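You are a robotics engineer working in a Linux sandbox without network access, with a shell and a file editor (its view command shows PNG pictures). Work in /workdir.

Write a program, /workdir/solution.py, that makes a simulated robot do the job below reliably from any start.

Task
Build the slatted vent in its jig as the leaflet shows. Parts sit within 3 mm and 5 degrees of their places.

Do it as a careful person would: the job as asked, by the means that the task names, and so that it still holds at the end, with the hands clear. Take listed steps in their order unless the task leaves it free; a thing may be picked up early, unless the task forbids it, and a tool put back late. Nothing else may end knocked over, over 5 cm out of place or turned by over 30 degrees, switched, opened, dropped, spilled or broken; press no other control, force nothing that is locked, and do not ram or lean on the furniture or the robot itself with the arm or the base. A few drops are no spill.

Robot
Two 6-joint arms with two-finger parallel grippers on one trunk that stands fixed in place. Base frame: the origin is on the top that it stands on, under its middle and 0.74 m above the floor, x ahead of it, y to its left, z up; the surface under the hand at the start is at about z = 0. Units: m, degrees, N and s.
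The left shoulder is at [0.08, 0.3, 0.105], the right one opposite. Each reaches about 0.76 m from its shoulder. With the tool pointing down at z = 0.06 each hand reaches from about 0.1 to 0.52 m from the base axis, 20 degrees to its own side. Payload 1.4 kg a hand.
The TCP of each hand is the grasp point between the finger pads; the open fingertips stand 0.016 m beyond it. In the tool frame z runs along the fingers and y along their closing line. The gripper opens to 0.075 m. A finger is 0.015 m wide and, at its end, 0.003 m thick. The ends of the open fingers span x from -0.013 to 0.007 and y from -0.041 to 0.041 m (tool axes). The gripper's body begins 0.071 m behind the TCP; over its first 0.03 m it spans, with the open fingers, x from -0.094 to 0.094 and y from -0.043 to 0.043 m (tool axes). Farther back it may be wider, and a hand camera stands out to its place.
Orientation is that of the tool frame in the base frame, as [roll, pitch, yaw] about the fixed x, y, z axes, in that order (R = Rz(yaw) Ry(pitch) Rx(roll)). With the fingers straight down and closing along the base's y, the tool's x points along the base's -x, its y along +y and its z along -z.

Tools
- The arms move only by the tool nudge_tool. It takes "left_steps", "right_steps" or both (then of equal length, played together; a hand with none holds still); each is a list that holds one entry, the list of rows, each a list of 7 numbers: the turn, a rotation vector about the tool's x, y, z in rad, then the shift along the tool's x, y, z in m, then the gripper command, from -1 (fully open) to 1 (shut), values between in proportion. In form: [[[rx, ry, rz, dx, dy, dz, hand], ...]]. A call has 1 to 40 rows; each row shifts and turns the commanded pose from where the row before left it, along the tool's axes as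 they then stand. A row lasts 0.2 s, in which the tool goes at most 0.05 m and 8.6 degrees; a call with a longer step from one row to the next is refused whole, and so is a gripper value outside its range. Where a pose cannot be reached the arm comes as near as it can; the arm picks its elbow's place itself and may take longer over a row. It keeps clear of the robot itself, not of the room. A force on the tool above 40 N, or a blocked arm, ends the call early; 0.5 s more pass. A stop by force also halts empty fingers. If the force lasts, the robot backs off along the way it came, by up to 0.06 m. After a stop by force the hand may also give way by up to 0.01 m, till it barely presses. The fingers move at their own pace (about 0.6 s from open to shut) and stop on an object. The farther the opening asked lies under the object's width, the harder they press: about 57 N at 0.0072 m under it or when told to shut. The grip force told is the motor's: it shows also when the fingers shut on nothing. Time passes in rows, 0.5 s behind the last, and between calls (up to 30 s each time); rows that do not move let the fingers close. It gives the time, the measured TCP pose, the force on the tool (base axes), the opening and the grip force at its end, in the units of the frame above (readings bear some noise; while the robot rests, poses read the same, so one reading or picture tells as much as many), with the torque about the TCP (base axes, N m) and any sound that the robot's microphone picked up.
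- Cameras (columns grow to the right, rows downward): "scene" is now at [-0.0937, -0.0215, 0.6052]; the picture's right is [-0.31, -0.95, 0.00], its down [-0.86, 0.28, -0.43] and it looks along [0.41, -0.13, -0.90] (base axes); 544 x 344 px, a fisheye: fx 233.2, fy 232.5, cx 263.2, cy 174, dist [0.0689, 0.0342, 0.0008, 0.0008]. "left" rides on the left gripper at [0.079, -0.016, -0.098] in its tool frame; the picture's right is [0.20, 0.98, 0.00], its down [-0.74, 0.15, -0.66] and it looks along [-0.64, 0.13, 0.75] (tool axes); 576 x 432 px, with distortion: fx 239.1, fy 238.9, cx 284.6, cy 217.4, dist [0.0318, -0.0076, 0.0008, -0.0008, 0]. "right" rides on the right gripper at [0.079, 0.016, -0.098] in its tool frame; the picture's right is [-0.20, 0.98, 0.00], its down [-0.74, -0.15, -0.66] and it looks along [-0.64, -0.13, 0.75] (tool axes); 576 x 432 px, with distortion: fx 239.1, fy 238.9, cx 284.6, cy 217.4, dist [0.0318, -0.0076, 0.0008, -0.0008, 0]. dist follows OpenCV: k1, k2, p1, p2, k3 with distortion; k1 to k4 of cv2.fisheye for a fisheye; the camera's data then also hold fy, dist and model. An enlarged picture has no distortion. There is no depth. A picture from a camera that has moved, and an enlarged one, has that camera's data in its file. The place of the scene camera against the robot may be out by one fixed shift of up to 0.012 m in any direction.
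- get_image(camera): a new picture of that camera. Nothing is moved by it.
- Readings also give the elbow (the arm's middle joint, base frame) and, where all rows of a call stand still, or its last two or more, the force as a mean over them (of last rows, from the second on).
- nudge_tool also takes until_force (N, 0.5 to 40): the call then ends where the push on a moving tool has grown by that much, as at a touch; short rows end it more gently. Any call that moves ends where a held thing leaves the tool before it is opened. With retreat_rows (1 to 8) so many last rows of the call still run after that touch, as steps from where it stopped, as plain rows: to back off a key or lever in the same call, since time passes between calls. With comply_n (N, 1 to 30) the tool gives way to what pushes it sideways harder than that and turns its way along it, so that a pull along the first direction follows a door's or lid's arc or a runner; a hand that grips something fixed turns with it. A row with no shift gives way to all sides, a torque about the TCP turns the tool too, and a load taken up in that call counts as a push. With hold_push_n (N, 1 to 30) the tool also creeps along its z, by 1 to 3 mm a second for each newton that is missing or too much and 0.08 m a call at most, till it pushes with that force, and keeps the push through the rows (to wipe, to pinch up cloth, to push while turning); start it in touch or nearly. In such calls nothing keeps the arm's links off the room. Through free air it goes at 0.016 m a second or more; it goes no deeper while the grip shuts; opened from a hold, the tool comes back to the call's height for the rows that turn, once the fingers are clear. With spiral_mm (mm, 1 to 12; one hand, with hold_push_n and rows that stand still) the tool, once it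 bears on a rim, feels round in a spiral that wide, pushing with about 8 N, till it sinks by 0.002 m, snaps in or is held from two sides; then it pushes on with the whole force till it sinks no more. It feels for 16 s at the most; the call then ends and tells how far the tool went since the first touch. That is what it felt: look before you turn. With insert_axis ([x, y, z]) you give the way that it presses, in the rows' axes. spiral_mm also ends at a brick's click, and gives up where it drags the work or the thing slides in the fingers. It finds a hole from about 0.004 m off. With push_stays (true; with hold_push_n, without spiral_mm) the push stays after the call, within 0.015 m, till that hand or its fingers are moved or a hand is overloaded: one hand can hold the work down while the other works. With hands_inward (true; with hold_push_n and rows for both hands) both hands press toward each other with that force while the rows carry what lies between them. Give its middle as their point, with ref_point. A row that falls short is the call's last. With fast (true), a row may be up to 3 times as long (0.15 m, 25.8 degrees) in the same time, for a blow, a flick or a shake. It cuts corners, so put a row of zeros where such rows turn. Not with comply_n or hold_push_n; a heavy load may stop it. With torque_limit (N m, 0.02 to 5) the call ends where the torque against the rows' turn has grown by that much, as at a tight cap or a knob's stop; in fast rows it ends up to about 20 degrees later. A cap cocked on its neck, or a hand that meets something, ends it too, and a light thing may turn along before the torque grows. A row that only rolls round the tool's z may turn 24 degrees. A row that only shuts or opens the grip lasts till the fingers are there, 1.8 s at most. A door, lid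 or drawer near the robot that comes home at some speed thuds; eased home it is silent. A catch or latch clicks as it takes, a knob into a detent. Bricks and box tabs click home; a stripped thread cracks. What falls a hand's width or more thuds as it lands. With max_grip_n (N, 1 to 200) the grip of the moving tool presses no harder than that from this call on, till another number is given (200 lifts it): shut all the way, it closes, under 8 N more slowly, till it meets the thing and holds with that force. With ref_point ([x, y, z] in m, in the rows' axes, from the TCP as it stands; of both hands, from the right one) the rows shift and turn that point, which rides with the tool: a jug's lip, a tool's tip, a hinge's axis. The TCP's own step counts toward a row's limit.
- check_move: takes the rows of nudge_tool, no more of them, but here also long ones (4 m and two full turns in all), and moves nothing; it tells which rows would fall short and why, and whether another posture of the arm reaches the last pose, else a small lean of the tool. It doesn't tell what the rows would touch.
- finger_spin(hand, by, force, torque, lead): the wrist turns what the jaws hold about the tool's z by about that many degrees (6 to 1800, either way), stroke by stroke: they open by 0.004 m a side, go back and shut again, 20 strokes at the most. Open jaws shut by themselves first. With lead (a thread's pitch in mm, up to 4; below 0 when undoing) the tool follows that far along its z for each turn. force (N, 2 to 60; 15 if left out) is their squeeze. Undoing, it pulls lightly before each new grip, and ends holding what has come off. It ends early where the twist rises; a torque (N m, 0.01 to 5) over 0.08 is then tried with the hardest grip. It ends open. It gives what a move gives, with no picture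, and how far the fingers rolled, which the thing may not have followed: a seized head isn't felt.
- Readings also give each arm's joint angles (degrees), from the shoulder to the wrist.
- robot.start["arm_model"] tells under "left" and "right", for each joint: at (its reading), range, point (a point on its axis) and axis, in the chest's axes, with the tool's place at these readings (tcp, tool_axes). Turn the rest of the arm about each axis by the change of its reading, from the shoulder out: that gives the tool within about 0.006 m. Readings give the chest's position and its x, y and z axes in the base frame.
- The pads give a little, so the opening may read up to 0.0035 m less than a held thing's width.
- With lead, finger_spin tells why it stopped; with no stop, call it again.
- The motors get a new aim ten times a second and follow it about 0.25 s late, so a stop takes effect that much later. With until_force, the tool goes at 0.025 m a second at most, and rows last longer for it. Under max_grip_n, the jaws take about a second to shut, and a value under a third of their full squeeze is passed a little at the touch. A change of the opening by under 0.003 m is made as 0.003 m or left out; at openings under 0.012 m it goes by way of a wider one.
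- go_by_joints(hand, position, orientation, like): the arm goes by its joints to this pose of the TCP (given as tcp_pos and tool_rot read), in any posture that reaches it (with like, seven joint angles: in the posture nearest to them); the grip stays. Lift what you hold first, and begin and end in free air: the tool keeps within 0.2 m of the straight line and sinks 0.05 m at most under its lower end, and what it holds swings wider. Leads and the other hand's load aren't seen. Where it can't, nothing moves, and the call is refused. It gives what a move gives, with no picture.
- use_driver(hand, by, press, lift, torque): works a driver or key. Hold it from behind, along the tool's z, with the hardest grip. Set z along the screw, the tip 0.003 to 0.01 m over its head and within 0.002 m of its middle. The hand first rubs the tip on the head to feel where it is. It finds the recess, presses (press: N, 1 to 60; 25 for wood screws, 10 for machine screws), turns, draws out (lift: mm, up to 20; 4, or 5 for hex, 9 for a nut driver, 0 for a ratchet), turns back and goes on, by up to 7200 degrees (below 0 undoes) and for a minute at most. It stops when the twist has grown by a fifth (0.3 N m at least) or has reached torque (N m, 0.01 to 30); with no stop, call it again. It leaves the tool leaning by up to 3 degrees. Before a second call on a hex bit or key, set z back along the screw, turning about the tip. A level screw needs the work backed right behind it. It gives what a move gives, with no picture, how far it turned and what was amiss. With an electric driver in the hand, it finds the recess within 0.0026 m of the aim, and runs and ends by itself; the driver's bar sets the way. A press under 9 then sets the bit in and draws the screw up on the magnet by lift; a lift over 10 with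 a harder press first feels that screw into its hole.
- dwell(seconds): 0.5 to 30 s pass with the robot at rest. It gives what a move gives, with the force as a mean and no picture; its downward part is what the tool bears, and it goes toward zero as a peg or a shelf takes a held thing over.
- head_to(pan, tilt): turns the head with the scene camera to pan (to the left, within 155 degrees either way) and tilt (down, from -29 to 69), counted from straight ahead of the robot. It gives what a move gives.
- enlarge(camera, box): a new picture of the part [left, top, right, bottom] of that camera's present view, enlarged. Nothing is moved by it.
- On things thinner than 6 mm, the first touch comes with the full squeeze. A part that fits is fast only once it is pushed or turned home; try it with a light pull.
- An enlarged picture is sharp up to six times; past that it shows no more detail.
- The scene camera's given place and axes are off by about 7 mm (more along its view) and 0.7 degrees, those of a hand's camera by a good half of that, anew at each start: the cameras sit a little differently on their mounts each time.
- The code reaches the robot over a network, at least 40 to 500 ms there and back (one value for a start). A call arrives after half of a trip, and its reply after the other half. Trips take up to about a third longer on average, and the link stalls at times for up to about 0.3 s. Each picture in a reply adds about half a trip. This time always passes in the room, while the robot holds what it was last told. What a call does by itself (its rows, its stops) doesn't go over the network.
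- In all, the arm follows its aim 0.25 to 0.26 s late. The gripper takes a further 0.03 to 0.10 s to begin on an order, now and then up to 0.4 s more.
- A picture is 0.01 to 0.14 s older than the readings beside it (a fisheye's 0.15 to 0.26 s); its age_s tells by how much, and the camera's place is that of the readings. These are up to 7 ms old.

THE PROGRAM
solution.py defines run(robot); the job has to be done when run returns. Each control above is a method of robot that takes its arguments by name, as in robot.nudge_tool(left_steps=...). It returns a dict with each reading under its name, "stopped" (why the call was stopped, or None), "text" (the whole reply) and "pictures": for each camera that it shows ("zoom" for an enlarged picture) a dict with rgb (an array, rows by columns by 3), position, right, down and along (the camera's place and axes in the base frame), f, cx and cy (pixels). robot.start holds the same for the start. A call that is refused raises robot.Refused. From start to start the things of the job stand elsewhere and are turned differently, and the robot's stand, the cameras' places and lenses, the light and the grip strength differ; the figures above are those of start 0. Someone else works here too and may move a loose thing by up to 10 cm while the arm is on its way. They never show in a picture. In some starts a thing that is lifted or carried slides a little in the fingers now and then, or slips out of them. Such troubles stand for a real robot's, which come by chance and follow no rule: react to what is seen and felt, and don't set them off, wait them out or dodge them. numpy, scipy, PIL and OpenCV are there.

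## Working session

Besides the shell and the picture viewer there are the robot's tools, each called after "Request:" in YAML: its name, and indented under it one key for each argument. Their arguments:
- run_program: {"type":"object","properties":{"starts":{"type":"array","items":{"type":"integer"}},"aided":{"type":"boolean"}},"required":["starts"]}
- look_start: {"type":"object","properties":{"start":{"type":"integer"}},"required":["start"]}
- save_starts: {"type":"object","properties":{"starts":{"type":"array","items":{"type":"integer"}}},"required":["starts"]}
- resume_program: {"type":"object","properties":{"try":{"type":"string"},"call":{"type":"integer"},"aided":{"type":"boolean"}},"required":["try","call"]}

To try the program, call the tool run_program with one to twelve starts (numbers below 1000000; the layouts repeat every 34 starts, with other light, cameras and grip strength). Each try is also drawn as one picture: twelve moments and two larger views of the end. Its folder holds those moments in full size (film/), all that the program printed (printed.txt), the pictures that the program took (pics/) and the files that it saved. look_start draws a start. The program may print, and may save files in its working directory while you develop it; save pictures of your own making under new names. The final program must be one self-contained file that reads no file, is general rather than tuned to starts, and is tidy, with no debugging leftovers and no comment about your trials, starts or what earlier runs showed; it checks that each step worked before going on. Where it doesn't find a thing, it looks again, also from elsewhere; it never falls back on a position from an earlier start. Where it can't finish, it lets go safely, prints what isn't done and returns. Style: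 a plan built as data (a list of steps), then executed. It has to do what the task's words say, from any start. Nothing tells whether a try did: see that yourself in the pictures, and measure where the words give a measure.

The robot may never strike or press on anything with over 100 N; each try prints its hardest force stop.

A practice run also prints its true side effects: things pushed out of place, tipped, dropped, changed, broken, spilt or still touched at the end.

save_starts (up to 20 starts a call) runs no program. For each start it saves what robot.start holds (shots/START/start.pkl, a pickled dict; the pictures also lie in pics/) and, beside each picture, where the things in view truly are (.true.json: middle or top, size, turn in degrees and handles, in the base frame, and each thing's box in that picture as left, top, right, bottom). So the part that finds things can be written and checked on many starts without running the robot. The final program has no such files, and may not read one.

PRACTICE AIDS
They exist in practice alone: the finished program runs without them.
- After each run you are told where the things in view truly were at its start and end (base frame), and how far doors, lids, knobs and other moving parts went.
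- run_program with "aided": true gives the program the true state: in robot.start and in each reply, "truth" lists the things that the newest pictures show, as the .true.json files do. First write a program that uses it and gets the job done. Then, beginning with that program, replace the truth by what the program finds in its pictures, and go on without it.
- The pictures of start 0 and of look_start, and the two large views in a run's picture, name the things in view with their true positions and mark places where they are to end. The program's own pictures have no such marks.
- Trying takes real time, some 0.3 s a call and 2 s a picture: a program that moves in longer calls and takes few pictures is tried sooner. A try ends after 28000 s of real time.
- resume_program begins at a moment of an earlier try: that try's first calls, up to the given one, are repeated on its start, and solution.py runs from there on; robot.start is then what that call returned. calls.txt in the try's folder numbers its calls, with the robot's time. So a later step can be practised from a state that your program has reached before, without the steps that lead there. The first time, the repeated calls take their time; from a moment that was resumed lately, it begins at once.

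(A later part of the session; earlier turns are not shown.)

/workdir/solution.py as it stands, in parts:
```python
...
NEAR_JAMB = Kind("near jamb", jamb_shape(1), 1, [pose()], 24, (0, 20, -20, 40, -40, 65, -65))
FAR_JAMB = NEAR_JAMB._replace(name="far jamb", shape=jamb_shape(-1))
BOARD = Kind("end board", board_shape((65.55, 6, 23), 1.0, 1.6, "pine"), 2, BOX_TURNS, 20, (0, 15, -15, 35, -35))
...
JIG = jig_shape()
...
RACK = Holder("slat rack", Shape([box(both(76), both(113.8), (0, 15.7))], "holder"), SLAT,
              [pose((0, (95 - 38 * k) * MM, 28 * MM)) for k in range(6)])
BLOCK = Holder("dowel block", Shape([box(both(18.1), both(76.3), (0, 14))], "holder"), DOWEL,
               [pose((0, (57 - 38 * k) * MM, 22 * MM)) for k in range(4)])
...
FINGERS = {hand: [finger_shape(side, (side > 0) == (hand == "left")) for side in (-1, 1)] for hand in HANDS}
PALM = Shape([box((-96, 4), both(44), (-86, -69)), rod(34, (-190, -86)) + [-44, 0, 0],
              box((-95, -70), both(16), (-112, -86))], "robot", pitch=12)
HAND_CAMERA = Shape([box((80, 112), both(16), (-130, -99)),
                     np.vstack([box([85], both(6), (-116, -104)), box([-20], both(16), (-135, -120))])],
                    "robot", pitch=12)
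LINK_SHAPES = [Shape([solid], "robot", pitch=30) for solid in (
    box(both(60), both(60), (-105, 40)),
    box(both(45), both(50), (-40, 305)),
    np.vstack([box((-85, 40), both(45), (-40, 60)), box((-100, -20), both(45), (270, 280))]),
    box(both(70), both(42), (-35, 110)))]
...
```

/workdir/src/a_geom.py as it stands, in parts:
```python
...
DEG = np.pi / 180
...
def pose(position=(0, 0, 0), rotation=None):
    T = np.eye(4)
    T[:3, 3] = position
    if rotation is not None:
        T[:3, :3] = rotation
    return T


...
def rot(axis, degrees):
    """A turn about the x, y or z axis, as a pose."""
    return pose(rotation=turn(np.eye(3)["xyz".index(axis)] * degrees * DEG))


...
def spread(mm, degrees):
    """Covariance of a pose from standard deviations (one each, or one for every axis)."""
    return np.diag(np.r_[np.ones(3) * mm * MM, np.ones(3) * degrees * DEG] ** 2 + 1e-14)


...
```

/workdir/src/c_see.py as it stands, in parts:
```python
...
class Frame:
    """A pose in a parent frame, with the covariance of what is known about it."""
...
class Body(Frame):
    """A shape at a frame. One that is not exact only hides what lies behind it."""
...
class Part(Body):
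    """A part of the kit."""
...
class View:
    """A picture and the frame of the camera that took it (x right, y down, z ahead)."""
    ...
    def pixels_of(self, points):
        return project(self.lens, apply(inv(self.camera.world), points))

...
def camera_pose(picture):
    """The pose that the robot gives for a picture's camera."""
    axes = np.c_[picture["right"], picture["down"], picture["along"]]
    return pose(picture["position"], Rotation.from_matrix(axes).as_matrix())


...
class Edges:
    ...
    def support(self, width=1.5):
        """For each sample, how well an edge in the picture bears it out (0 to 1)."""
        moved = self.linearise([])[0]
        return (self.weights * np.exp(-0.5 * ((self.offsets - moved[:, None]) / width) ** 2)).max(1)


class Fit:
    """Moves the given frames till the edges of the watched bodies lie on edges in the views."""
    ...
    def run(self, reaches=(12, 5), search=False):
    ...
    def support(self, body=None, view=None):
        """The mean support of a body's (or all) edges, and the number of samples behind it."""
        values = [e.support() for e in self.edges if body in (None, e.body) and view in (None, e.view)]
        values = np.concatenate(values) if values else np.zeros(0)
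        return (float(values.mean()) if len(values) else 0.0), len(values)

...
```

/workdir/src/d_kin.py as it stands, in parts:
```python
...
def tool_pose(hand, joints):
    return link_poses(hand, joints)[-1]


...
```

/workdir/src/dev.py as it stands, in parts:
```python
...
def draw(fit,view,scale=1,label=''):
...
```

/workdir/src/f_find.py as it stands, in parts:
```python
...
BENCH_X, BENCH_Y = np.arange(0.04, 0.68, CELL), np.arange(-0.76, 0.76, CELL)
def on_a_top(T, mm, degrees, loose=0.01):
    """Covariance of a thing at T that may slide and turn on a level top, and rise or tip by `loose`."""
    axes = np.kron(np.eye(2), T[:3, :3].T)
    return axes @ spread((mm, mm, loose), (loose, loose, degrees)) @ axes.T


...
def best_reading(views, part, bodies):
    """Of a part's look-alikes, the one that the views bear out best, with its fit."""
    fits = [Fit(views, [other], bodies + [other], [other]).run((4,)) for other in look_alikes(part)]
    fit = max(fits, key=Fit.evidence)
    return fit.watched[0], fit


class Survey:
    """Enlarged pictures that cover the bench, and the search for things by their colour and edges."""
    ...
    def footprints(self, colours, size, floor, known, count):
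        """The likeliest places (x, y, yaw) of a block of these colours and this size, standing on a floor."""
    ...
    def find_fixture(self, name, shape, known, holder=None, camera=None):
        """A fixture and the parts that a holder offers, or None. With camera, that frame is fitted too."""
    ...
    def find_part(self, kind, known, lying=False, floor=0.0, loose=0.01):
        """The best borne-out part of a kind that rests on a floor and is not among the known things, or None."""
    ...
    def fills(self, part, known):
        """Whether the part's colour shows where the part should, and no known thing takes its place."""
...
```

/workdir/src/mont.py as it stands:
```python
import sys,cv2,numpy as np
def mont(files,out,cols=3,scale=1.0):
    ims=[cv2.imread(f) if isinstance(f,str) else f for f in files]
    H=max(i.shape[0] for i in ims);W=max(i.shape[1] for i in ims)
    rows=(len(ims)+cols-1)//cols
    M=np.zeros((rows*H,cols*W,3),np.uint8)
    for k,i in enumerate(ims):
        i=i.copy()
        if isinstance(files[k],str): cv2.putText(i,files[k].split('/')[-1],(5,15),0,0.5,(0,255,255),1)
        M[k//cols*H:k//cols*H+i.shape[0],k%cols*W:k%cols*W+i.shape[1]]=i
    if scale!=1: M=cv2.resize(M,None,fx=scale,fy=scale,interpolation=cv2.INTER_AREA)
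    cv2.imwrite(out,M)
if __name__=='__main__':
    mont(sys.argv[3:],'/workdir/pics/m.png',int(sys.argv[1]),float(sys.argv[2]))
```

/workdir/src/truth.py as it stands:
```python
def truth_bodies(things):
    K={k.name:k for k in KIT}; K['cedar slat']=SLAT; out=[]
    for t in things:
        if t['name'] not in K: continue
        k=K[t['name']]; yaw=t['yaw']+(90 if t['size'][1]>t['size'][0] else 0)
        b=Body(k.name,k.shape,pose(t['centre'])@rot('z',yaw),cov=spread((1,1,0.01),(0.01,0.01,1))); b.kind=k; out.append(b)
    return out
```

```bash
cd /workdir && cat src/e_arm.py src/f_find.py; cat /tmp/t13.py; cat src/dev.py src/x8.py src/truth.py src/build.py
```

```text
# ---------------------------------------------------------------- one arm

class Setback(Exception):
    """A move or a check did not go as planned."""


class Arm:
    """An arm, with what has been learnt of its friction, its sag and the errors of its readings.

    The readings are off by three angles a joint (a lasting one, one that changes with posture, and
    backlash) and by a shift of the base. A Kalman filter takes these from the hand camera's fits.
    """

    ERROR_SPREAD = np.r_[np.full(6, 2.0 * DEG), np.full(6, 0.25 * DEG),
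                         np.array([0.15, 0.08, 0.08, 0.06, 0.12, 0.06]) * DEG, np.array([7, 7, 2]) * MM]
    CREEPS = np.array([True, False, False, True, True, True])
    PARKED = np.array([115, 12, 92, 62, 0, 0]) * DEG

    def __init__(self, robot, hand):
        self.robot, self.hand = robot, hand
        self.parked = self.PARKED * ([1, 1, 1, 1, 1, 1] if hand == "left" else [-1, 1, 1, 1, 1, 1])
        self.errors, self.error_cov = np.zeros(21), np.diag(self.ERROR_SPREAD ** 2)
        self.friction, self.sag = np.array([0.35, 1.2, 0.7, 0.7, 0.6, 0.45]) * DEG, np.zeros(6)
        read = self._pose_in(robot.start)
        self.mount = inv(read) @ camera_pose(robot.start["pictures"][hand])
        self.joints = solve_joints(hand, read)
        self.command, self.in_step = self.joints.copy(), False
        self.asked_opening = FULL_OPENING
        self.tool = Frame(read)
        self.camera = Frame(self.mount.copy(), self.tool, spread((3, 3, 5), 0.5))
        self.fingers = [Body("finger", shape, pose(), self.tool, exact=False) for shape in FINGERS[hand]]
        self.links = [Body("link", shape, pose(), exact=False) for shape in LINK_SHAPES]
        self.bodies = self.fingers + self.links + [Body("hand", shape, pose(), self.tool, exact=False)
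                                                   for shape in (PALM, HAND_CAMERA)]
        self.held = None
        self._take(robot.start)

    # -- where the arm truly is

    def _pose_in(self, reply):
        angles = reply[self.hand + "_tool_rot"]
        return pose(reply[self.hand + "_tcp_pos"], Rotation.from_euler("xyz", angles, degrees=True).as_matrix())

    def _take(self, reply):
        self.opening = reply[self.hand + "_width"]
        for finger, side in zip(self.fingers, (-1, 1)):
            finger.T = pose((0, side * self.opening / 2, 0))
        self._track(self._pose_in(reply))

    def _track(self, read):
        joints = solve_joints(self.hand, read)
        moved = np.abs(joints - self.joints)
        kept = np.exp(-np.r_[np.zeros(6), np.full(6, np.linalg.norm(moved) / (60 * DEG)), moved / (0.6 * DEG), 0, 0, 0])
        self.errors *= kept
        self.error_cov = self.error_cov * np.outer(kept, kept) + np.diag((1 - kept ** 2) * self.ERROR_SPREAD ** 2)
        self.joints = joints
        self._place_bodies()

    def _place_bodies(self):
        self.tool.T = self.pose_at(self.joints)
        for body, T in zip(self.links, link_poses(self.hand, self.joints + self.offsets)):
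            body.T = T
        self._effect = np.c_[np.tile(self.jacobian(), 3), np.r_[self.tool.T[:3, :3].T, np.zeros((3, 3))]]
        self.tool.cov = self._effect @ self.error_cov @ self._effect.T + spread(0.05, 0.01)
        self._expected = self.tool.T.copy(), self.tool.cov.copy()

    @property
    def offsets(self):
        return self.errors[:18].reshape(3, 6).sum(0)

    def pose_at(self, joints):
        """The tool's true pose when the joints read as given."""
        return shifted(tool_pose(self.hand, joints + self.offsets), self.errors[18:])

    def joints_for(self, T):
        """What the joints read when the tool is truly at T."""
        return solve_joints(self.hand, shifted(T, -self.errors[18:])) - self.offsets

    def jacobian(self):
        return jacobian_of(self.hand, self.joints + self.offsets)

    def learn(self):
        """Takes over the pose and covariance that a fit has left in the tool's frame."""
        T, cov = self._expected
        gain = self.error_cov @ self._effect.T @ np.linalg.inv(cov)
        self.errors += gain @ step_between(T, self.tool.T)
        self.error_cov -= gain @ (cov - self.tool.cov) @ gain.T
        self.errors[6:12] += self.joints_for(self.tool.T) - self.joints
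        self._place_bodies()

    def view(self):
        picture = self.robot.get_image(camera=self.hand)["pictures"][self.hand]
        self._track(camera_pose(picture) @ inv(self.mount))
        return View(picture, self.camera)

    # -- moving

    def send(self, commands):
        """Commands the given joint angles, one set to a row."""
        grip = float(np.clip(1 - 2 * self.asked_opening / FULL_OPENING, -1, 1))
        rows, last = [], self.command
        for joints in np.clip(commands, JOINT_LOW, JOINT_HIGH):
            A, B = tool_pose(self.hand, last), tool_pose(self.hand, joints)
            count = int((np.array(apart(A, B)) / (0.048, 8.4 * DEG)).max()) + 1
            poses = [blend(A, B, k / count) for k in range(count + 1)]
            rows += [[*np.roll(step_between(P, Q), 3).tolist(), grip] for P, Q in zip(poses, poses[1:])]
            last = joints
        for first in range(0, len(rows), 40):
            reply = self.robot.nudge_tool(**{self.hand + "_steps": [rows[first:first + 40]]})
            self._take(reply)
            if reply["stopped"]:
                self.command, self.in_step = self.joints - self.sag, False
                raise Setback(f"the {self.hand} arm was stopped ({reply['stopped']})")
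        self.command = last

    def follow(self, path, pace=0.025):
        """Goes through the given joint readings, leading each joint by its friction; pace is m a row."""
        path = np.array([self.joints] + list(path))
        lengths = [max(np.linalg.norm(self.pose_at(a)[:3, 3] - self.pose_at(b)[:3, 3]), 0.25 * np.abs(a - b).sum() / 2)
                   for a, b in zip(path, path[1:])]
        marks = np.r_[0, np.cumsum(lengths)]
        count = int(np.ceil(1.3 * marks[-1] / pace)) + 1
        share = np.linspace(0, 1, count + 1)
        along = marks[-1] * (share - 0.3 * np.sin(2 * np.pi * share) / (2 * np.pi))
        aims = np.array([np.interp(along, marks, column) for column in path.T]).T
        way, commands = np.zeros(6), []
        for before, aim in zip(aims, aims[1:]):
            way = np.clip(way + (aim - before) / (0.3 * DEG), -1, 1)
            commands.append(aim - self.sag + way * self.friction)
        self.send(commands + commands[-1:] * 2 + [path[-1] - self.sag])
        return (self.joints - path[-1]) * (np.abs(way) > 0.9), way

    def go(self, path, pace=0.025):
        """Follows a path through free air and learns from where the joints come to rest."""
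        missed, way = self.follow(path, pace)
        missed = np.clip(missed, -DEG, DEG)
        self.sag += np.where(self.CREEPS, 0.1, 0.4) * missed
        self.friction = np.clip(self.friction - 0.2 * missed * way, 0.1 * DEG, 2.5 * DEG)

    def line(self, T, start=None):
        """The joint readings along a straight way of the tool to T."""
        start = self.tool.T if start is None else start
        count = int(np.ceil(apart(start, T)[0] / 0.012)) + 1
        return [self.joints_for(blend(start, T, (k + 1) / count)) for k in range(count)]

    def ease(self, change, rows):
        """Changes the command by a little, and waits for the joints to creep after it."""
        self.send([self.command + change] * rows)

    def set_opening(self, opening):
        self.asked_opening = opening
        self.send([self.command] * 5)

    def fall_in_step(self):
        """Shakes the friction out of the joints, so that they read as they are commanded."""
        swing = np.array([0.8, 1.8, 1.3, 1.2, 1.2, 1.1]) * DEG
        self.send([self.command + swing * (-1) ** k * (1.3 - k / 22) for k in range(24)] + [self.command] * 3)
        self.command, self.sag, self.in_step = self.joints.copy(), np.zeros(6), True


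# ---------------------------------------------------------------- finding things on the bench

CELL = 2 * MM
BENCH_X, BENCH_Y = np.arange(0.04, 0.68, CELL), np.arange(-0.76, 0.76, CELL)


def on_a_top(T, mm, degrees, loose=0.01):
    """Covariance of a thing at T that may slide and turn on a level top, and rise or tip by `loose`."""
    axes = np.kron(np.eye(2), T[:3, :3].T)
    return axes @ spread((mm, mm, loose), (loose, loose, degrees)) @ axes.T


def postures(kind, lying):
    """The different ways in which a part rests with the same footprint, upright or lying."""
    tip = pose() if not lying else rot("y" if kind is DOWEL else "x", 90)
    found = []
    for flip in BOX_TURNS:
        if not any(apart(tip @ flip, other @ twin)[1] < DEG for other in found for twin in kind.twins):
            found.append(tip @ flip)
    return found


def look_alikes(part):
    """Every reading of a part that has the same outline: turned over or, for a jamb, its mirror image."""
    kinds = [kind for kind in KIT if np.allclose(kind.shape.high, part.shape.high)]
    return [Part(kind, part.T @ flip, part.parent, part.cov) for kind in kinds for flip in postures(kind, False)]


def best_reading(views, part, bodies):
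    """Of a part's look-alikes, the one that the views bear out best, with its fit."""
    fits = [Fit(views, [other], bodies + [other], [other]).run((4,)) for other in look_alikes(part)]
    fit = max(fits, key=Fit.evidence)
    return fit.watched[0], fit


class Survey:
    """Enlarged pictures that cover the bench, and the search for things by their colour and edges."""

    def __init__(self, views):
        self.views = views
        features = [np.dstack([chroma(view.rgb), np.log(view.rgb.mean(2) + 12)]) for view in views]
        seen = np.concatenate([self._from_above(view, image, 0)[0][::8, ::8].reshape(-1, 3)
                               for view, image in zip(views, features)])
        blue = seen[:, 0] < np.percentile(seen[:, 0], 5) + 0.2
        bench = np.median(seen[blue & seen.any(1)], axis=0)
        self.odds = []
        for image in features:
            odds = {colour: np.exp(-0.5 * (((image - bench - mean) / sd) ** 2).sum(2)).astype(np.float32)
                    for colour, (mean, sd) in COLOURS.items()}
            total = sum(odds.values()) + 1e-4
            self.odds.append({colour: value / total for colour, value in odds.items()})

    @staticmethod
    def _from_above(view, image, height):
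        """An image laid out over the bench's cells at a height, and which cells it covers."""
        ends = np.float32([[0, 0], [0, 100], [100, 0], [100, 100]]) + np.float32([len(BENCH_Y) / 2 - 50, 100])
        points = np.c_[BENCH_X[0] + CELL * ends[:, 1], BENCH_Y[0] + CELL * ends[:, 0], np.full(4, height)]
        warp = cv2.getPerspectiveTransform(np.float32(view.pixels_of(points)), ends)
        return [cv2.warpPerspective(np.float32(layer), warp, (len(BENCH_Y), len(BENCH_X)))
                for layer in (image, np.ones(image.shape[:2]))]

    def _plan(self, masks, height):
        layers, covers = zip(*[self._from_above(view, mask, height) for view, mask in zip(self.views, masks)])
        return sum(layers) / np.maximum(sum(covers), 1)

    def _masks(self, colours, known):
        """Where each view shows the colours; what known things cover counts neither for nor against."""
        masks = [sum(odds[colour] for colour in colours) for odds in self.odds]
        for view, mask in zip(self.views, masks):
            for body in known:
                if apply(inv(view.camera.world), body.corners())[:, 2].min() > 0.02:
                    outline = cv2.convexHull(np.int32(np.rint(view.pixels_of(body.corners()))))
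                    cover = cv2.fillConvexPoly(np.zeros(mask.shape, np.uint8), outline, 1) > 0
                    mask[cover] = np.minimum(mask[cover], 0.35) if body.shape.colour in colours else np.maximum(mask[cover], 0.35)
        return masks

    def footprints(self, colours, size, floor, known, count):
        """The likeliest places (x, y, yaw) of a block of these colours and this size, standing on a floor."""
        masks = self._masks(colours, known)
        plan = np.min([self._plan(masks, floor + share * size[2]) for share in (0.1, 0.5, 0.95)], axis=0)
        side = int(np.hypot(*plan.shape))
        inner = np.maximum(np.rint(size[:2] / CELL).astype(int) - 1, 1) // 2 * 2 + 1
        outer = inner + 8
        peaks = []
        for yaw in np.arange(0, 180, np.clip(0.6 / size[:2].max(), 2.5, 8)):
            spin = cv2.getRotationMatrix2D((len(BENCH_Y) / 2, len(BENCH_X) / 2), -yaw, 1)
            spin[:, 2] += (side - np.array(plan.shape[::-1])) / 2
            turned = cv2.warpAffine(plan, spin, (side, side))
            within, around = (cv2.boxFilter(turned, -1, tuple(k[::-1].tolist()), normalize=False) for k in (inner, outer))
            score = within / inner.prod() - 0.6 * (around - within) / (outer.prod() - inner.prod())
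            rows, columns = np.nonzero((score > 0.3) & (score == cv2.dilate(score, np.ones((7, 7), np.uint8))))
            cells = np.c_[columns, rows, np.ones(len(rows))] @ cv2.invertAffineTransform(spin).T
            peaks += [(score[r, c], BENCH_X[0] + CELL * v, BENCH_Y[0] + CELL * u, yaw)
                      for r, c, (u, v) in zip(rows, columns, cells)]
        places = []
        for _, x, y, yaw in sorted(peaks, reverse=True):
            if len(places) < count and all(np.hypot(x - p, y - q) + abs((yaw - r + 90) % 180 - 90) * DEG * size[:2].max() / 2
                                           > 0.02 for p, q, r in places):
                places.append((x, y, yaw))
        return places

    def find_fixture(self, name, shape, known, holder=None, camera=None):
        """A fixture and the parts that a holder offers, or None. With camera, that frame is fitted too."""
        colours = [shape.colour] + ([holder.kind.shape.colour] if holder else [])
        fits = []
        for x, y, yaw in self.footprints(colours, shape.high - shape.low, 0, known, 5):
            T = pose((x, y, 0)) @ rot("z", (yaw + 90) % 180 - 90)
            fixture = Body(name, shape, T, cov=on_a_top(T, 8, 2))
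            things = [fixture] + [Part(holder.kind, place, fixture) for place in (holder.places if holder else [])]
            fits.append(Fit(self.views, things, known + things, [fixture]).run((24, 8, 4), search=True))
        fit = max(fits, key=Fit.evidence, default=None)
        if fit is None or fit.support()[0] < 0.38:
            return None
        if camera:
            Fit(self.views, fit.watched, fit.bodies, fit.frames + [camera]).run((10, 4))
        fit.watched[0].cov = on_a_top(fit.watched[0].T, 1, 0.4)
        return fit.watched

    def find_part(self, kind, known, lying=False, floor=0.0, loose=0.01):
        """The best borne-out part of a kind that rests on a floor and is not among the known things, or None."""
        posture = postures(kind, lying)[0]
        size = np.ptp(apply(posture, kind.shape.corners), axis=0)
        found = []
        for x, y, yaw in self.footprints([kind.shape.colour], size, floor, known, 6):
            T = pose((x, y, floor + size[2] / 2)) @ rot("z", yaw) @ posture
            part = Part(kind, T, cov=on_a_top(T, 4, 3, loose))
            Fit(self.views, [part], known + [part], [part]).run((14, 5), search=True)
            part, fit = best_reading(self.views, part, known)
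            if part.kind is kind and fit.support()[0] > 0.45 and self.fills(part, known):
                found.append((fit.evidence(), part))
        return max(found, key=lambda entry: entry[0], default=(0, None))[1]

    def fills(self, part, known):
        """Whether the part's colour shows where the part should, and no known thing takes its place."""
        inner = apply(part.world, 0.7 * part.shape.points[::4])
        if Obstacles(known).distances(inner).min() < -1.5 * MM:
            return False
        values = []
        for view, odds in zip(self.views, self.odds):
            eye, pixels = view.camera.world[:3, 3], view.pixels_of(inner)
            shown = view.inside(pixels) & (first_hits(known, eye, inner - eye)[0] > 1)
            values += list(sample(odds[part.shape.colour] + odds["holder"] * (part.shape.colour == "pine"), pixels)[shown])
        return len(values) > 10 and np.mean(values) > 0.6

    def find_leaflet(self, jig):
        """The leaflet that leans behind the jig, by the line of its foot; or None."""
        paper = cv2.blur(self._plan(self._masks(["paper"], []), 0), (3, 5)) > 0.7
        paper &= (BENCH_X > jig.T[0, 3] + 0.12)[:, None] & (np.abs(BENCH_Y - jig.T[1, 3]) < 0.3)
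        columns = np.flatnonzero(paper.any(0))
        if len(columns) < 50:
            return None
        xs, ys = BENCH_X[paper[:, columns].argmax(0)] - 4 * MM, BENCH_Y[columns] - np.median(BENCH_Y[columns])
        lines = [(np.percentile(xs - slope * ys, 15), slope) for slope in np.linspace(-0.3, 0.3, 41)]
        x, slope = max(lines, key=lambda line: (np.abs(xs - line[0] - line[1] * ys) < 3 * MM).sum())
        T = pose((x, np.median(BENCH_Y[columns]), 0)) @ rot("z", -np.arctan(slope) / DEG) @ rot("y", LEAFLET_LEAN)
        return Body("leaflet", LEAFLET, T, exact=False)


class Obstacles:
    """The boxes round some bodies, for clearance checks."""

    def __init__(self, bodies):
        middles = [body.world @ pose((body.shape.low + body.shape.high) / 2) for body in bodies]
        self.back = np.array([inv(T) for T in middles]).reshape(-1, 4, 4)
        self.halves = np.array([(body.shape.high - body.shape.low) / 2 for body in bodies]).reshape(-1, 1, 3)

    def distances(self, points):
        """Each point's distance from the nearest box or from the bench; negative inside."""
        middle = (points.min(0) + points.max(0)) / 2
        radius = np.linalg.norm(points - middle, axis=1).max()
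        beyond = np.abs(self.back[:, :3, :3] @ middle + self.back[:, :3, 3]) - self.halves[:, 0]
        near = np.linalg.norm(np.maximum(beyond, 0), axis=1) < radius + 0.03
        back = self.back[near]
        beyond = np.abs(points @ back[:, :3, :3].transpose(0, 2, 1) + back[:, None, :3, 3]) - self.halves[near]
        distance = np.sqrt((np.maximum(beyond, 0) ** 2).sum(2)) + np.minimum(beyond.max(2), 0)
        return np.minimum(distance.min(0, initial=0.03), points[:, 2])
exec(open('/workdir/src/dev.py').read()); exec(open('/workdir/src/truth.py').read())
R=[]
for n,y0 in((4,-.1),(18,-.05),(11,0),(16,.05),(10,-.05),(13,0)):
    L=pickle.load(open(f'/workdir/runs/010_start{n}/survey.pkl','rb')); t=time.time()
    cam=Frame(camera_pose(L['full']),cov=spread((6,6,8),0.8))
    V=[View(p,cam) for p in L['zooms']]; S=Survey(V)
    K=S.find_fixture('jig',JIG,[],camera=cam); jig=K[0]
    for h in (RACK,BLOCK): K+=S.find_fixture(h.name,h.shape,K,h)
    for k in KIT:
        if k in (SLAT,DOWEL): continue
        for i in range(k.count):
            p=S.find_part(k,K)
            if p is None: print('MISSING',k.name)
            else: K.append(p)
    lf=S.find_leaflet(jig)
    A=pose((0.312,y0,0))@inv(jig.T); TB=truth_bodies(L['truth'])
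    out=[]
    for b in K:
        if not isinstance(b,Part): out.append('%s %s %.1f'%(b.name,(A@b.world)[:2,3]*1e3,turn_of(A@b.world)[2]/DEG)); continue
        if b.kind in(SLAT,DOWEL): continue
        d=min((apart(A@b.world@tw,q.T) for q in TB if q.kind is b.kind for tw in b.kind.twins),key=lambda d:d[0]+d[1]*0.1)
        out.append('%s %.1f/%.1f'%(b.name[:6],d[0]*1e3,d[1]/DEG))
    print(n,'%.1fs'%(time.time()-t),'; '.join(out),'leaflet',(A@lf.T)[:2,3]*1e3,'%.1f'%(np.arctan2(-lf.T[0,1],lf.T[1,1])/DEG))
import glob,pickle,json,sys,time,os
for f in sorted(glob.glob('/workdir/src/[a-z]_*.py')):
    exec(compile(open(f).read(),f,'exec'),globals())
sys.path.insert(0,'/workdir/src')
from mont import mont
np.set_printoptions(precision=2,suppress=True,linewidth=200)
def draw(fit,view,scale=1,label=''):
    im=np.clip(view.rgb,0,255).astype(np.uint8)[:,:,::-1].copy()
    if scale!=1: im=cv2.resize(im,None,fx=scale,fy=scale,interpolation=cv2.INTER_CUBIC)
    for e in fit.edges:
        if e.view is not view: continue
        px=project(view.lens,apply(inv(view.camera.world)@e.body.world,e.points)); s=e.support()
        for p,q in zip(px,s):
            cv2.circle(im,tuple(np.rint(((p+0.5)*scale-0.5)*16).astype(int)),16,(0,255,0) if q>0.3 else (0,0,255),-1,cv2.LINE_AA,4)
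    cv2.putText(im,label,(5,15),0,0.5,(0,255,255),1)
    return im
def s6(d): return '[%6.2f %6.2f %6.2f | %5.2f %5.2f %5.2f]'%(*(d[:3]*1e3),*(d[3:]/DEG))
def rectify(view,T,xs,ys,ppm=8):
    X,Y=np.meshgrid(np.arange(xs[0],xs[1],1/ppm),np.arange(ys[1],ys[0],-1/ppm))
    P=np.stack([X,Y,0*X],-1)*MM
    px=project(view.lens,apply(inv(view.camera.world)@T,P))
    im=(np.clip(sample(view.rgb,px),0,255)*view.inside(px)[...,None]).astype(np.uint8)[:,:,::-1].copy()
    for x in range(int(np.ceil(xs[0])),int(xs[1])):
        u=int((x-xs[0])*ppm); cv2.line(im,(u,0),(u,10 if x%5==0 else 4),(255,255,255),1)
        if x%10==0: cv2.putText(im,str(x),(u-10,24),0,0.4,(255,255,255),1)
    for y in range(int(np.ceil(ys[0])),int(ys[1])):
        v=int((ys[1]-y)*ppm); cv2.line(im,(0,v),(10 if y%5==0 else 4,v),(255,255,255),1)
        if y%10==0: cv2.putText(im,str(y),(12,v+4),0,0.4,(255,255,255),1)
    return im
import pickle
np.set_printoptions(precision=2,suppress=True,linewidth=200)
def run(robot):
    arms=[Arm(robot,h) for h in HANDS]; log={'start':robot.start}
    for a in arms:
        up=a.joints-np.array([0,20,0,0,0,0])*DEG
        a.go([up,a.parked]); a.fall_in_step()
    robot.head_to(pan=0,tilt=57)
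    r=robot.get_image(camera='scene'); p=r['pictures']['scene']; log['full']=p; log['truth']=r.get('truth'); log['zooms']=[]
    for y in (-0.52,-0.18,0.1,0.4):
        P=box((0.12,0.6),(y-0.19,y+0.19),(0,0.05)); px=project(p,apply(inv(camera_pose(p)),P))
        lo,hi=np.clip(px.min(0),0,None),np.minimum(px.max(0),p['rgb'].shape[1::-1])
        b=[int(v) for v in (*lo,*hi)]
        log['zooms'].append(robot.enlarge(camera='scene',box=b)['pictures']['zoom'])
    log['joints']={a.hand:a.joints for a in arms}
    pickle.dump(log,open('survey.pkl','wb'))
def truth_bodies(things):
    K={k.name:k for k in KIT}; K['cedar slat']=SLAT; out=[]
    for t in things:
        if t['name'] not in K: continue
        k=K[t['name']]; yaw=t['yaw']+(90 if t['size'][1]>t['size'][0] else 0)
        b=Body(k.name,k.shape,pose(t['centre'])@rot('z',yaw),cov=spread((1,1,0.01),(0.01,0.01,1))); b.kind=k; out.append(b)
    return out
import glob,sys
s=''.join(open(f).read() for f in sorted(glob.glob('/workdir/src/[a-z]_*.py')))
for extra in sys.argv[1:]: s+='\n\n'+open(f'/workdir/src/{extra}.py').read()
open('/workdir/solution.py','w').write(s)
compile(s,'solution.py','exec')
print(len(s.splitlines()),'lines')
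```

View /workdir/start0/pics/000_scene.png

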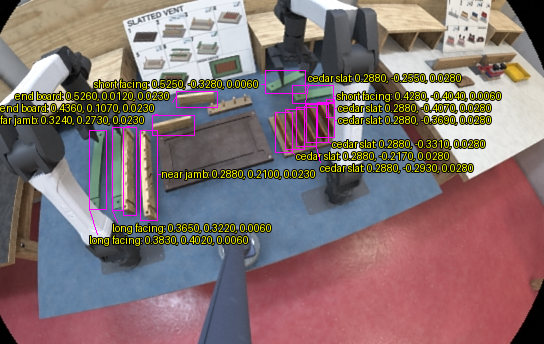

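```bash
cd /workdir && cat > /tmp/t14.py <<'EOF'
exec(open('/workdir/src/dev.py').read()); exec(open('/workdir/src/truth.py').read())
ims=[]
for n,y0 in((4,-.1),(18,-.05),(11,0),(16,.05),(10,-.05),(13,0)):
    L=pickle.load(open(f'/workdir/runs/010_start{n}/survey.pkl','rb')); t=time.time()
    cam=Frame(camera_pose(L['full']),cov=spread((6,6,8),0.8))
    V=[View(p,cam) for p in L['zooms']]; S=Survey(V); t1=time.time()
    fp=S.footprints(['jig'],JIG.high-JIG.low,0,[],5); t2=time.time()
    print(n,y0,'%.1f %.1f'%(t1-t,t2-t1),np.array(fp).round(3).tolist())
    for x,y,yaw in fp[:2]:
        T = pose((x, y, 0)) @ rot("z", (yaw + 90) % 180 - 90)
        f = Body('jig', JIG, T, cov=on_a_top(T, 8, 2)); t=time.time()
        F=Fit(V,[f],[f],[f]).run((24,8,4),search=True); print('  ',F.support(),f.T[:2,3],time.time()-t)
    if n in (18,4):
        ims+=[np.hstack([L['zooms'][k]['rgb'][:,:,::-1] for k in (1,2)]+[cv2.cvtColor(np.uint8(255*S.odds[k]['jig']),cv2.COLOR_GRAY2BGR) for k in (1,2)])]
cv2.imwrite('pics/m.png',cv2.resize(np.vstack(ims),None,fx=.7,fy=.7,interpolation=cv2.INTER_AREA))
EOF
python3 /tmp/t14.py
```

```text
4 -0.1 0.5 1.0 [[0.326, -0.104, 0.0], [0.315, -0.108, 5.0], [0.319, -0.107, 175.0], [0.323, -0.102, 12.5], [0.317, -0.111, 167.5]]
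   (0.39177880530221887, 597) [ 0.32 -0.11] 0.06702733039855957
   (0.39021258171107825, 598) [ 0.32 -0.11] 0.0639955997467041
18 -0.05 0.4 0.9 [[0.302, -0.048, 0.0], [0.301, -0.047, 172.5], [0.3, -0.05, 7.5], [0.301, -0.05, 165.0], [0.3, -0.047, 15.0]]
   (0.3764036041094831, 569) [ 0.3  -0.05] 0.06513810157775879
   (0.37903495575323365, 569) [ 0.3  -0.05] 0.06626653671264648
11 0 0.4 0.9 [[0.312, 0.0, 0.0], [0.31, -0.001, 7.5], [0.312, 0.04, 0.0], [0.306, 0.003, 172.5], [0.311, -0.001, 167.5]]
   (0.47622980828798056, 583) [ 0.31 -0.  ] 0.07044315338134766
   (0.4758657441156037, 583) [ 0.31 -0.  ] 0.06365585327148438
16 0.05 0.4 0.9 [[0.306, 0.05, 0.0], [0.32, 0.052, 2.5], [0.311, 0.055, 175.0], [0.313, 0.052, 7.5], [0.316, 0.05, 170.0]]
   (0.4066313535029189, 722) [0.32 0.05] 0.08990216255187988
   (0.40388914998136866, 722) [0.32 0.05] 0.0716850757598877
10 -0.05 0.4 0.9 [[0.312, -0.044, 0.0], [0.296, -0.047, 2.5], [0.302, -0.045, 175.0], [0.302, -0.048, 7.5], [0.308, -0.052, 167.5]]
   (0.5134128654028136, 571) [ 0.31 -0.04] 0.06586050987243652
   (0.5128709415644017, 571) [ 0.31 -0.04] 0.07148599624633789
13 0 0.4 0.8 [[0.326, 0.008, 0.0], [0.312, 0.006, 177.5], [0.317, 0.004, 5.0], [0.32, 0.005, 172.5], [0.326, 0.044, 0.0]]
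   (0.4366198483846185, 602) [0.32 0.01] 0.0661153793334961
   (0.4352320007498547, 602) [0.32 0.01] 0.06674814224243164
```

```bash
cd /workdir && cat > /tmp/t14.py <<'EOF'
exec(open('/workdir/src/dev.py').read()); exec(open('/workdir/src/truth.py').read())
ims=[]
for n,y0 in((4,-.1),(18,-.05)):
    L=pickle.load(open(f'/workdir/runs/010_start{n}/survey.pkl','rb')); t=time.time()
    cam=Frame(camera_pose(L['full']),cov=spread((6,6,8),0.8))
    V=[View(p,cam) for p in L['zooms']]; S=Survey(V); t1=time.time()
    x,y,yaw=S.footprints(['jig'],JIG.high-JIG.low,0,[],5)[0]
    T = pose((x, y, 0)) @ rot("z", (yaw + 90) % 180 - 90)
    f = Body('jig', JIG, T, cov=on_a_top(T, 8, 2)); t=time.time()
    F=Fit(V,[f],[f],[f]).run((24,8,4),search=True); print('  ',F.support(),f.T[:2,3],time.time()-t)
    F=Fit(V,[f],[f],[f,cam]).run((10,4)); print('  ',F.support(),f.T[:2,3],time.time()-t)
    ims+=[np.hstack([draw(F,V[k]) for k in (1,2)])]
cv2.imwrite('pics/m.png',np.vstack(ims))
EOF
python3 /tmp/t14.py
```

```text
   (0.39177880530221887, 597) [ 0.32 -0.11] 0.0636131763458252
   (0.637408210767155, 602) [ 0.32 -0.11] 0.08953261375427246
   (0.3764036041094831, 569) [ 0.3  -0.05] 0.05939936637878418
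   (0.6284934514946294, 569) [ 0.31 -0.05] 0.08303689956665039
```

View /workdir/pics/m.png

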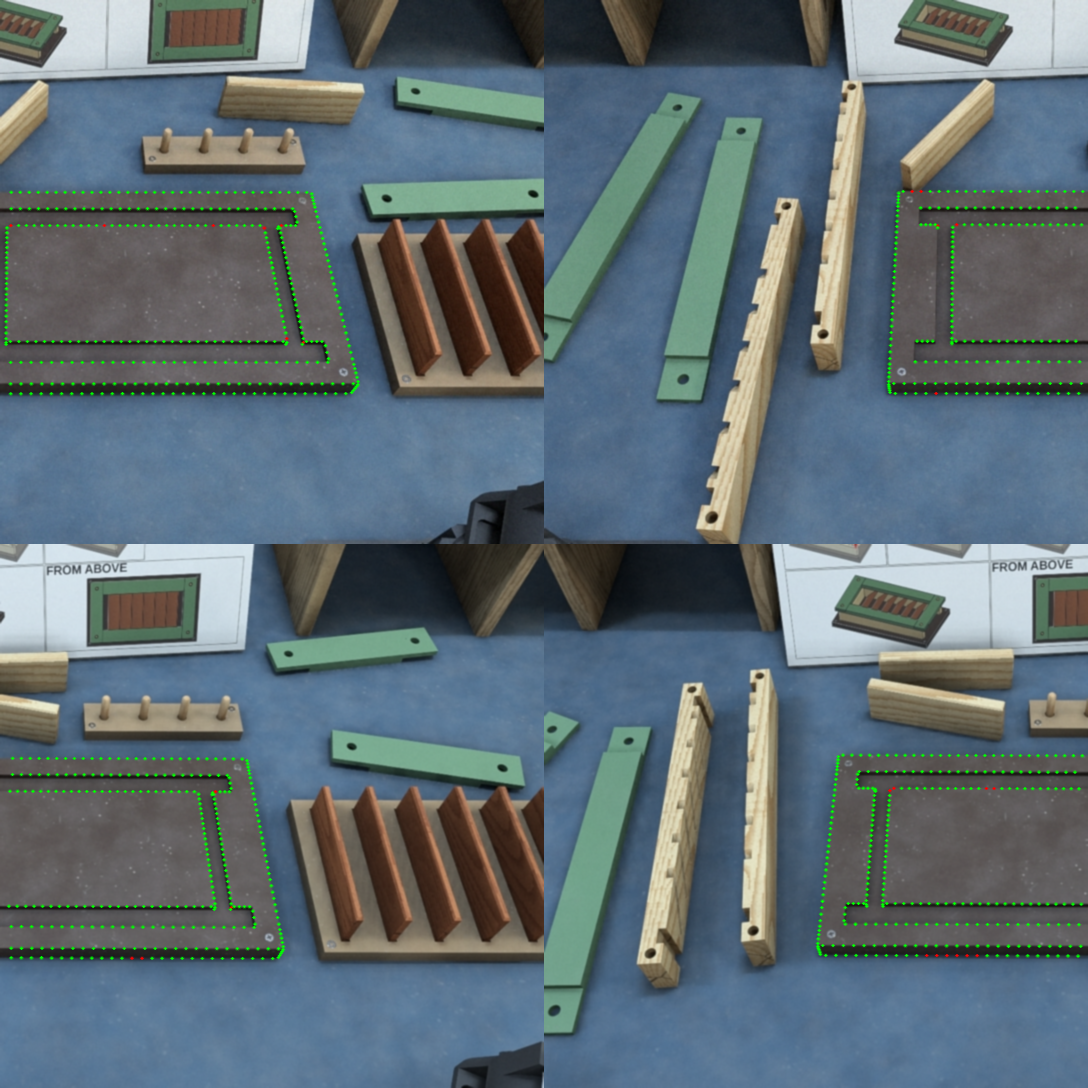

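```bash
cd /workdir && python3 - <<'EOF'
s=open('src/f_find.py').read()
s=s.replace('''        fit = max(fits, key=Fit.evidence, default=None)
        if fit is None or fit.support()[0] < 0.38:
            return None
        if camera:
            Fit(self.views, fit.watched, fit.bodies, fit.frames + [camera]).run((10, 4))
''','''        fit = max(fits, key=Fit.evidence, default=None)
        if fit and camera:
            fit = Fit(self.views, fit.watched, fit.bodies, fit.frames + [camera]).run((10, 4))
        if fit is None or fit.support()[0] < 0.36:
            return None
''')
s=s.replace('''        side = int(np.hypot(*plan.shape))
''','''        rows, columns = np.nonzero(cv2.blur(plan, (3, 3)) > 0.55)
        if not len(rows):
            return []
        filled = np.c_[columns, rows, np.ones(len(rows))]
''')
s=s.replace('''            spin = cv2.getRotationMatrix2D((len(BENCH_Y) / 2, len(BENCH_X) / 2), -yaw, 1)
            spin[:, 2] += (side - np.array(plan.shape[::-1])) / 2
            turned = cv2.warpAffine(plan, spin, (side, side))
''','''            spin = cv2.getRotationMatrix2D((0, 0), -yaw, 1)
            spin[:, 2] = 12 - (filled @ spin.T).min(0)
            turned = cv2.warpAffine(plan, spin, tuple(int(end) + 12 for end in (filled @ spin.T).max(0)))
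''')
open('src/f_find.py','w').write(s)
EOF
python3 /tmp/t13.py
```

```text
4 10.5s jig [ 312. -100.] 0.0; slat rack [ 287.74 -412.61] -0.1; dowel block [ 465.32 -192.19] -0.1; near j 0.8/0.3; far ja 1.3/0.3; end bo 0.6/0.2; end bo 1.4/0.3; long f 1.1/0.4; long f 0.6/0.5; short  0.8/0.3; short  1.0/0.4 leaflet [580.38 -91.28] 3.4
18 10.7s jig [312. -50.] 0.0; slat rack [ 287.59 -362.46] -0.1; dowel block [ 465.38 -142.24] -0.1; near j 0.2/0.2; far ja 0.7/0.1; end bo 1.3/0.3; end bo 1.4/0.4; long f 0.9/0.2; long f 1.0/0.5; short  1.6/0.2; short  1.1/0.4 leaflet [557.33 -27.83] 4.3
11 10.5s jig [312.   0.] 0.0; slat rack [ 287.96 -312.7 ] 0.0; dowel block [465.41 -92.07] -0.0; near j 0.8/0.5; far ja 1.0/0.4; end bo 0.5/0.1; end bo 0.7/0.1; long f 0.8/0.4; long f 1.0/0.4; short  1.1/0.4; short  1.8/0.1 leaflet [597.1  -14.26] -6.8
16 10.3s jig [312.  50.] 0.0; slat rack [ 287.74 -262.48] -0.2; dowel block [465.43 -42.21] 0.0; near j 0.3/0.1; far ja 0.8/0.3; end bo 2.0/0.0; end bo 572.3/57.2; long f 0.4/0.3; long f 0.7/0.5; short  1.3/0.3; short  1.4/0.4 leaflet [544.34  82.99] -0.0
10 10.3s jig [312. -50.] 0.0; slat rack [ 287.8  -362.52] 0.0; dowel block [ 465.31 -142.08] -0.1; near j 0.7/0.4; far ja 1.0/0.1; end bo 0.9/0.8; end bo 400.1/50.7; long f 0.3/0.4; long f 0.8/0.3; short  0.9/0.1; short  1.0/0.3 leaflet [602.45 -34.26] 1.7
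13 11.1s jig [312.   0.] 0.0; slat rack [ 287.9  -312.59] -0.0; dowel block [465.31 -92.26] -0.1; near j 0.8/0.3; far ja 1.1/0.3; end bo 0.9/0.6; end bo 635.5/40.8; long f 1.1/0.1; long f 1.0/0.3; short  0.4/0.5; short  0.9/0.1 leaflet [557.31  28.68] 6.0
```

```bash
cd /workdir && cat > /tmp/t15.py <<'EOF'
exec(open('/workdir/src/dev.py').read()); exec(open('/workdir/src/truth.py').read())
ims=[]
for n,y0 in((16,.05),(10,-.05),(13,0)):
    L=pickle.load(open(f'/workdir/runs/010_start{n}/survey.pkl','rb')); t=time.time()
    cam=Frame(camera_pose(L['full']),cov=spread((6,6,8),0.8))
    V=[View(p,cam) for p in L['zooms']]; S=Survey(V)
    K=S.find_fixture('jig',JIG,[],camera=cam); jig=K[0]
    for h in (RACK,BLOCK): K+=S.find_fixture(h.name,h.shape,K,h)
    for k in (NEAR_JAMB,FAR_JAMB,BOARD): K.append(S.find_part(k,K))
    print(n,[ (q.T[:2,3]*1e3).round().tolist() for q in truth_bodies(L['truth']) if q.kind is BOARD], K[-1].T[:2,3]*1e3)
    kind=BOARD;size=np.ptp(kind.shape.corners,axis=0);known=K
    for x, y, yaw in S.footprints([kind.shape.colour], size, 0, known, 8):
        T = pose((x, y, size[2] / 2)) @ rot("z", yaw)
        part = Part(kind, T, cov=on_a_top(T, 4, 3, .01))
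        Fit(V, [part], known + [part], [part]).run((14, 5), search=True)
        part, fit = best_reading(V, part, known)
        print('  ',(part.T[:2,3]*1e3).round(),round(yaw),fit.support(),S.fills(part,known))
    ims.append(np.hstack([L['zooms'][k]['rgb'][:300,:,::-1] for k in (0,1,2,3)]))
cv2.imwrite('pics/m.png',cv2.resize(np.vstack(ims),None,fx=.6,fy=.6,interpolation=cv2.INTER_AREA))
EOF
python3 /tmp/t15.py
```

```text
16 [[465.0, 135.0], [512.0, 121.0]] [460.29 140.3 ]
   [509. 126.] 92 (0.6350869399211395, 112) True
   [ 645. -629.] 137 (0.16371838741953704, 168) True
   [649. 344.] 27 (0.43824712210738187, 262) True
   [ 650. -428.] 146 (0.47936349048190835, 255) True
   [ 627. -414.] 146 (0.42674310209345595, 277) True
   [637. 545.] 41 (0.45653800148070206, 168) True
   [628. 330.] 32 (0.29151222232539853, 286) True
   [640. 529.] 55 (0.2110634185068084, 178) True
10 [[448.0, 64.0], [540.0, -153.0]] [ 541.66 -148.43]
   [448.  67.] 59 (0.7055699550062783, 142) True
   [ 646. -734.] 133 (0.17823362601708, 168) True
   [ 656. -332.] 156 (0.49645290125324426, 210) True
   [ 639. -324.] 156 (0.48962944596143365, 209) True
   [641. 628.] 46 (0.12884025265802432, 168) True
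   [ 651. -534.] 142 (0.5307758089662321, 286) True
   [ 637. -524.] 146 (0.47676493008500437, 300) True
   [654. 234.] 18 (0.4605715827924248, 269) True
13 [[435.0, 110.0], [484.0, 127.0]] [490.43 131.66]
   [442. 115.] 92 (0.5839124560859021, 141) True
   [ 649. -681.] 133 (0.140071865472571, 168) True
   [ 657. -481.] 146 (0.49911284939187534, 270) True
   [ 631. -464.] 146 (0.42829128655710014, 297) True
   [651. 693.] 46 (0.10866781888199147, 168) True
   [454. 741.] 0 (0.33232337397215544, 141) True
   [500. 742.] 0 (0.3259621362760294, 150) True
   [382. 725.] 18 (0.16166586854446047, 132) True
```

View /workdir/pics/m.png

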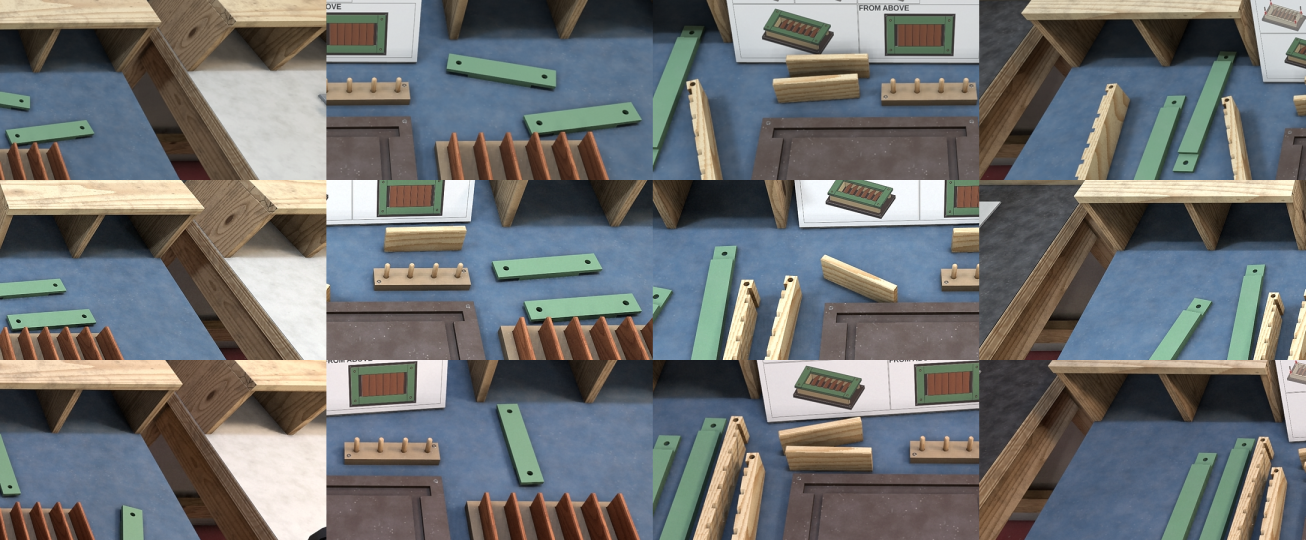

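```bash
cd /workdir && cat > /tmp/t16.py <<'EOF'
exec(open('/workdir/src/dev.py').read())
L=pickle.load(open('/workdir/runs/010_start11/survey.pkl','rb'))
cam=Frame(camera_pose(L['full'])); v=View(L['full'],cam)
print({k:L['full'][k] for k in L['full'] if k!='rgb'})
im=L['full']['rgb'][:,:,::-1].copy(); im=cv2.resize(im,None,fx=2,fy=2,interpolation=cv2.INTER_CUBIC)
for x in np.arange(-0.15,0.21,0.05):
    for y in np.arange(-0.1,0.11,0.05):
        p=v.pixels_of(np.array([x,y,0]))*2; cv2.circle(im,tuple(np.rint(p).astype(int)),2,(0,255,255) if abs(x)>1e-6 else (0,0,255),-1)
cv2.imwrite('pics/m.png',im)
for q in ([0,12,92,62,0,0],[0,-10,92,80,0,0],[0,0,80,80,0,0],[0,10,70,80,0,0]):
    T=tool_pose('left',np.array(q)*DEG); print(q,T[:3,3],T[:3,2])
print([len(s.points) for s in FINGERS['left']+[PALM,HAND_CAMERA]+LINK_SHAPES])
print(L['truth'][0] if L['truth'] else None, [t['name'] for t in L['truth']])
EOF
python3 /tmp/t16.py; cat runs/010_start11/calls.txt | head -20; ls runs/010_start11
```

```text
{'position': array([-0.08,  0.  ,  0.62]), 'right': array([ 0., -1.,  0.]), 'down': array([-0.84,  0.  , -0.55]), 'along': array([ 0.55,  0.  , -0.84]), 'f': 233.2, 'cx': 263.2, 'cy': 174.0, 'fy': 232.5, 'dist': array([0.07, 0.03, 0.  , 0.  ]), 'model': 'fisheye', 'age_s': 0.193}
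[0, 12, 92, 62, 0, 0] [0.4  0.3  0.12] [ 0.24  0.   -0.97]
[0, -10, 92, 80, 0, 0] [0.3  0.3  0.22] [ 0.31  0.   -0.95]
[0, 0, 80, 80, 0, 0] [0.35 0.3  0.23] [ 0.34  0.   -0.94]
[0, 10, 70, 80, 0, 0] [0.4  0.3  0.23] [ 0.34  0.   -0.94]
[326, 325, 209, 74, 40, 48, 60, 44]
{'name': 'near jamb', 'centre': [0.312, 0.204, 0.023], 'size': [0.29, 0.018, 0.046], 'yaw': -10.0, 'tilt': 0, 'foot_top_z': [0.0, 0.046]} ['near jamb', 'end board', 'long facing', 'short facing', 'far jamb', 'end board', 'long facing', 'short facing', 'cedar slat', 'cedar slat', 'cedar slat', 'cedar slat', 'cedar slat', 'cedar slat', 'dowel', 'dowel']
1 8.7 s nudge_tool
2 16.5 s nudge_tool
3 25.3 s nudge_tool
4 33.1 s nudge_tool
5 34.5 s head_to
6 34.8 s get_image
7 35.2 s enlarge
8 35.7 s enlarge
9 36.1 s enlarge
10 36.5 s enlarge
calls.txt
film
film.png
pics
printed.txt
solution.py
survey.pkl
```

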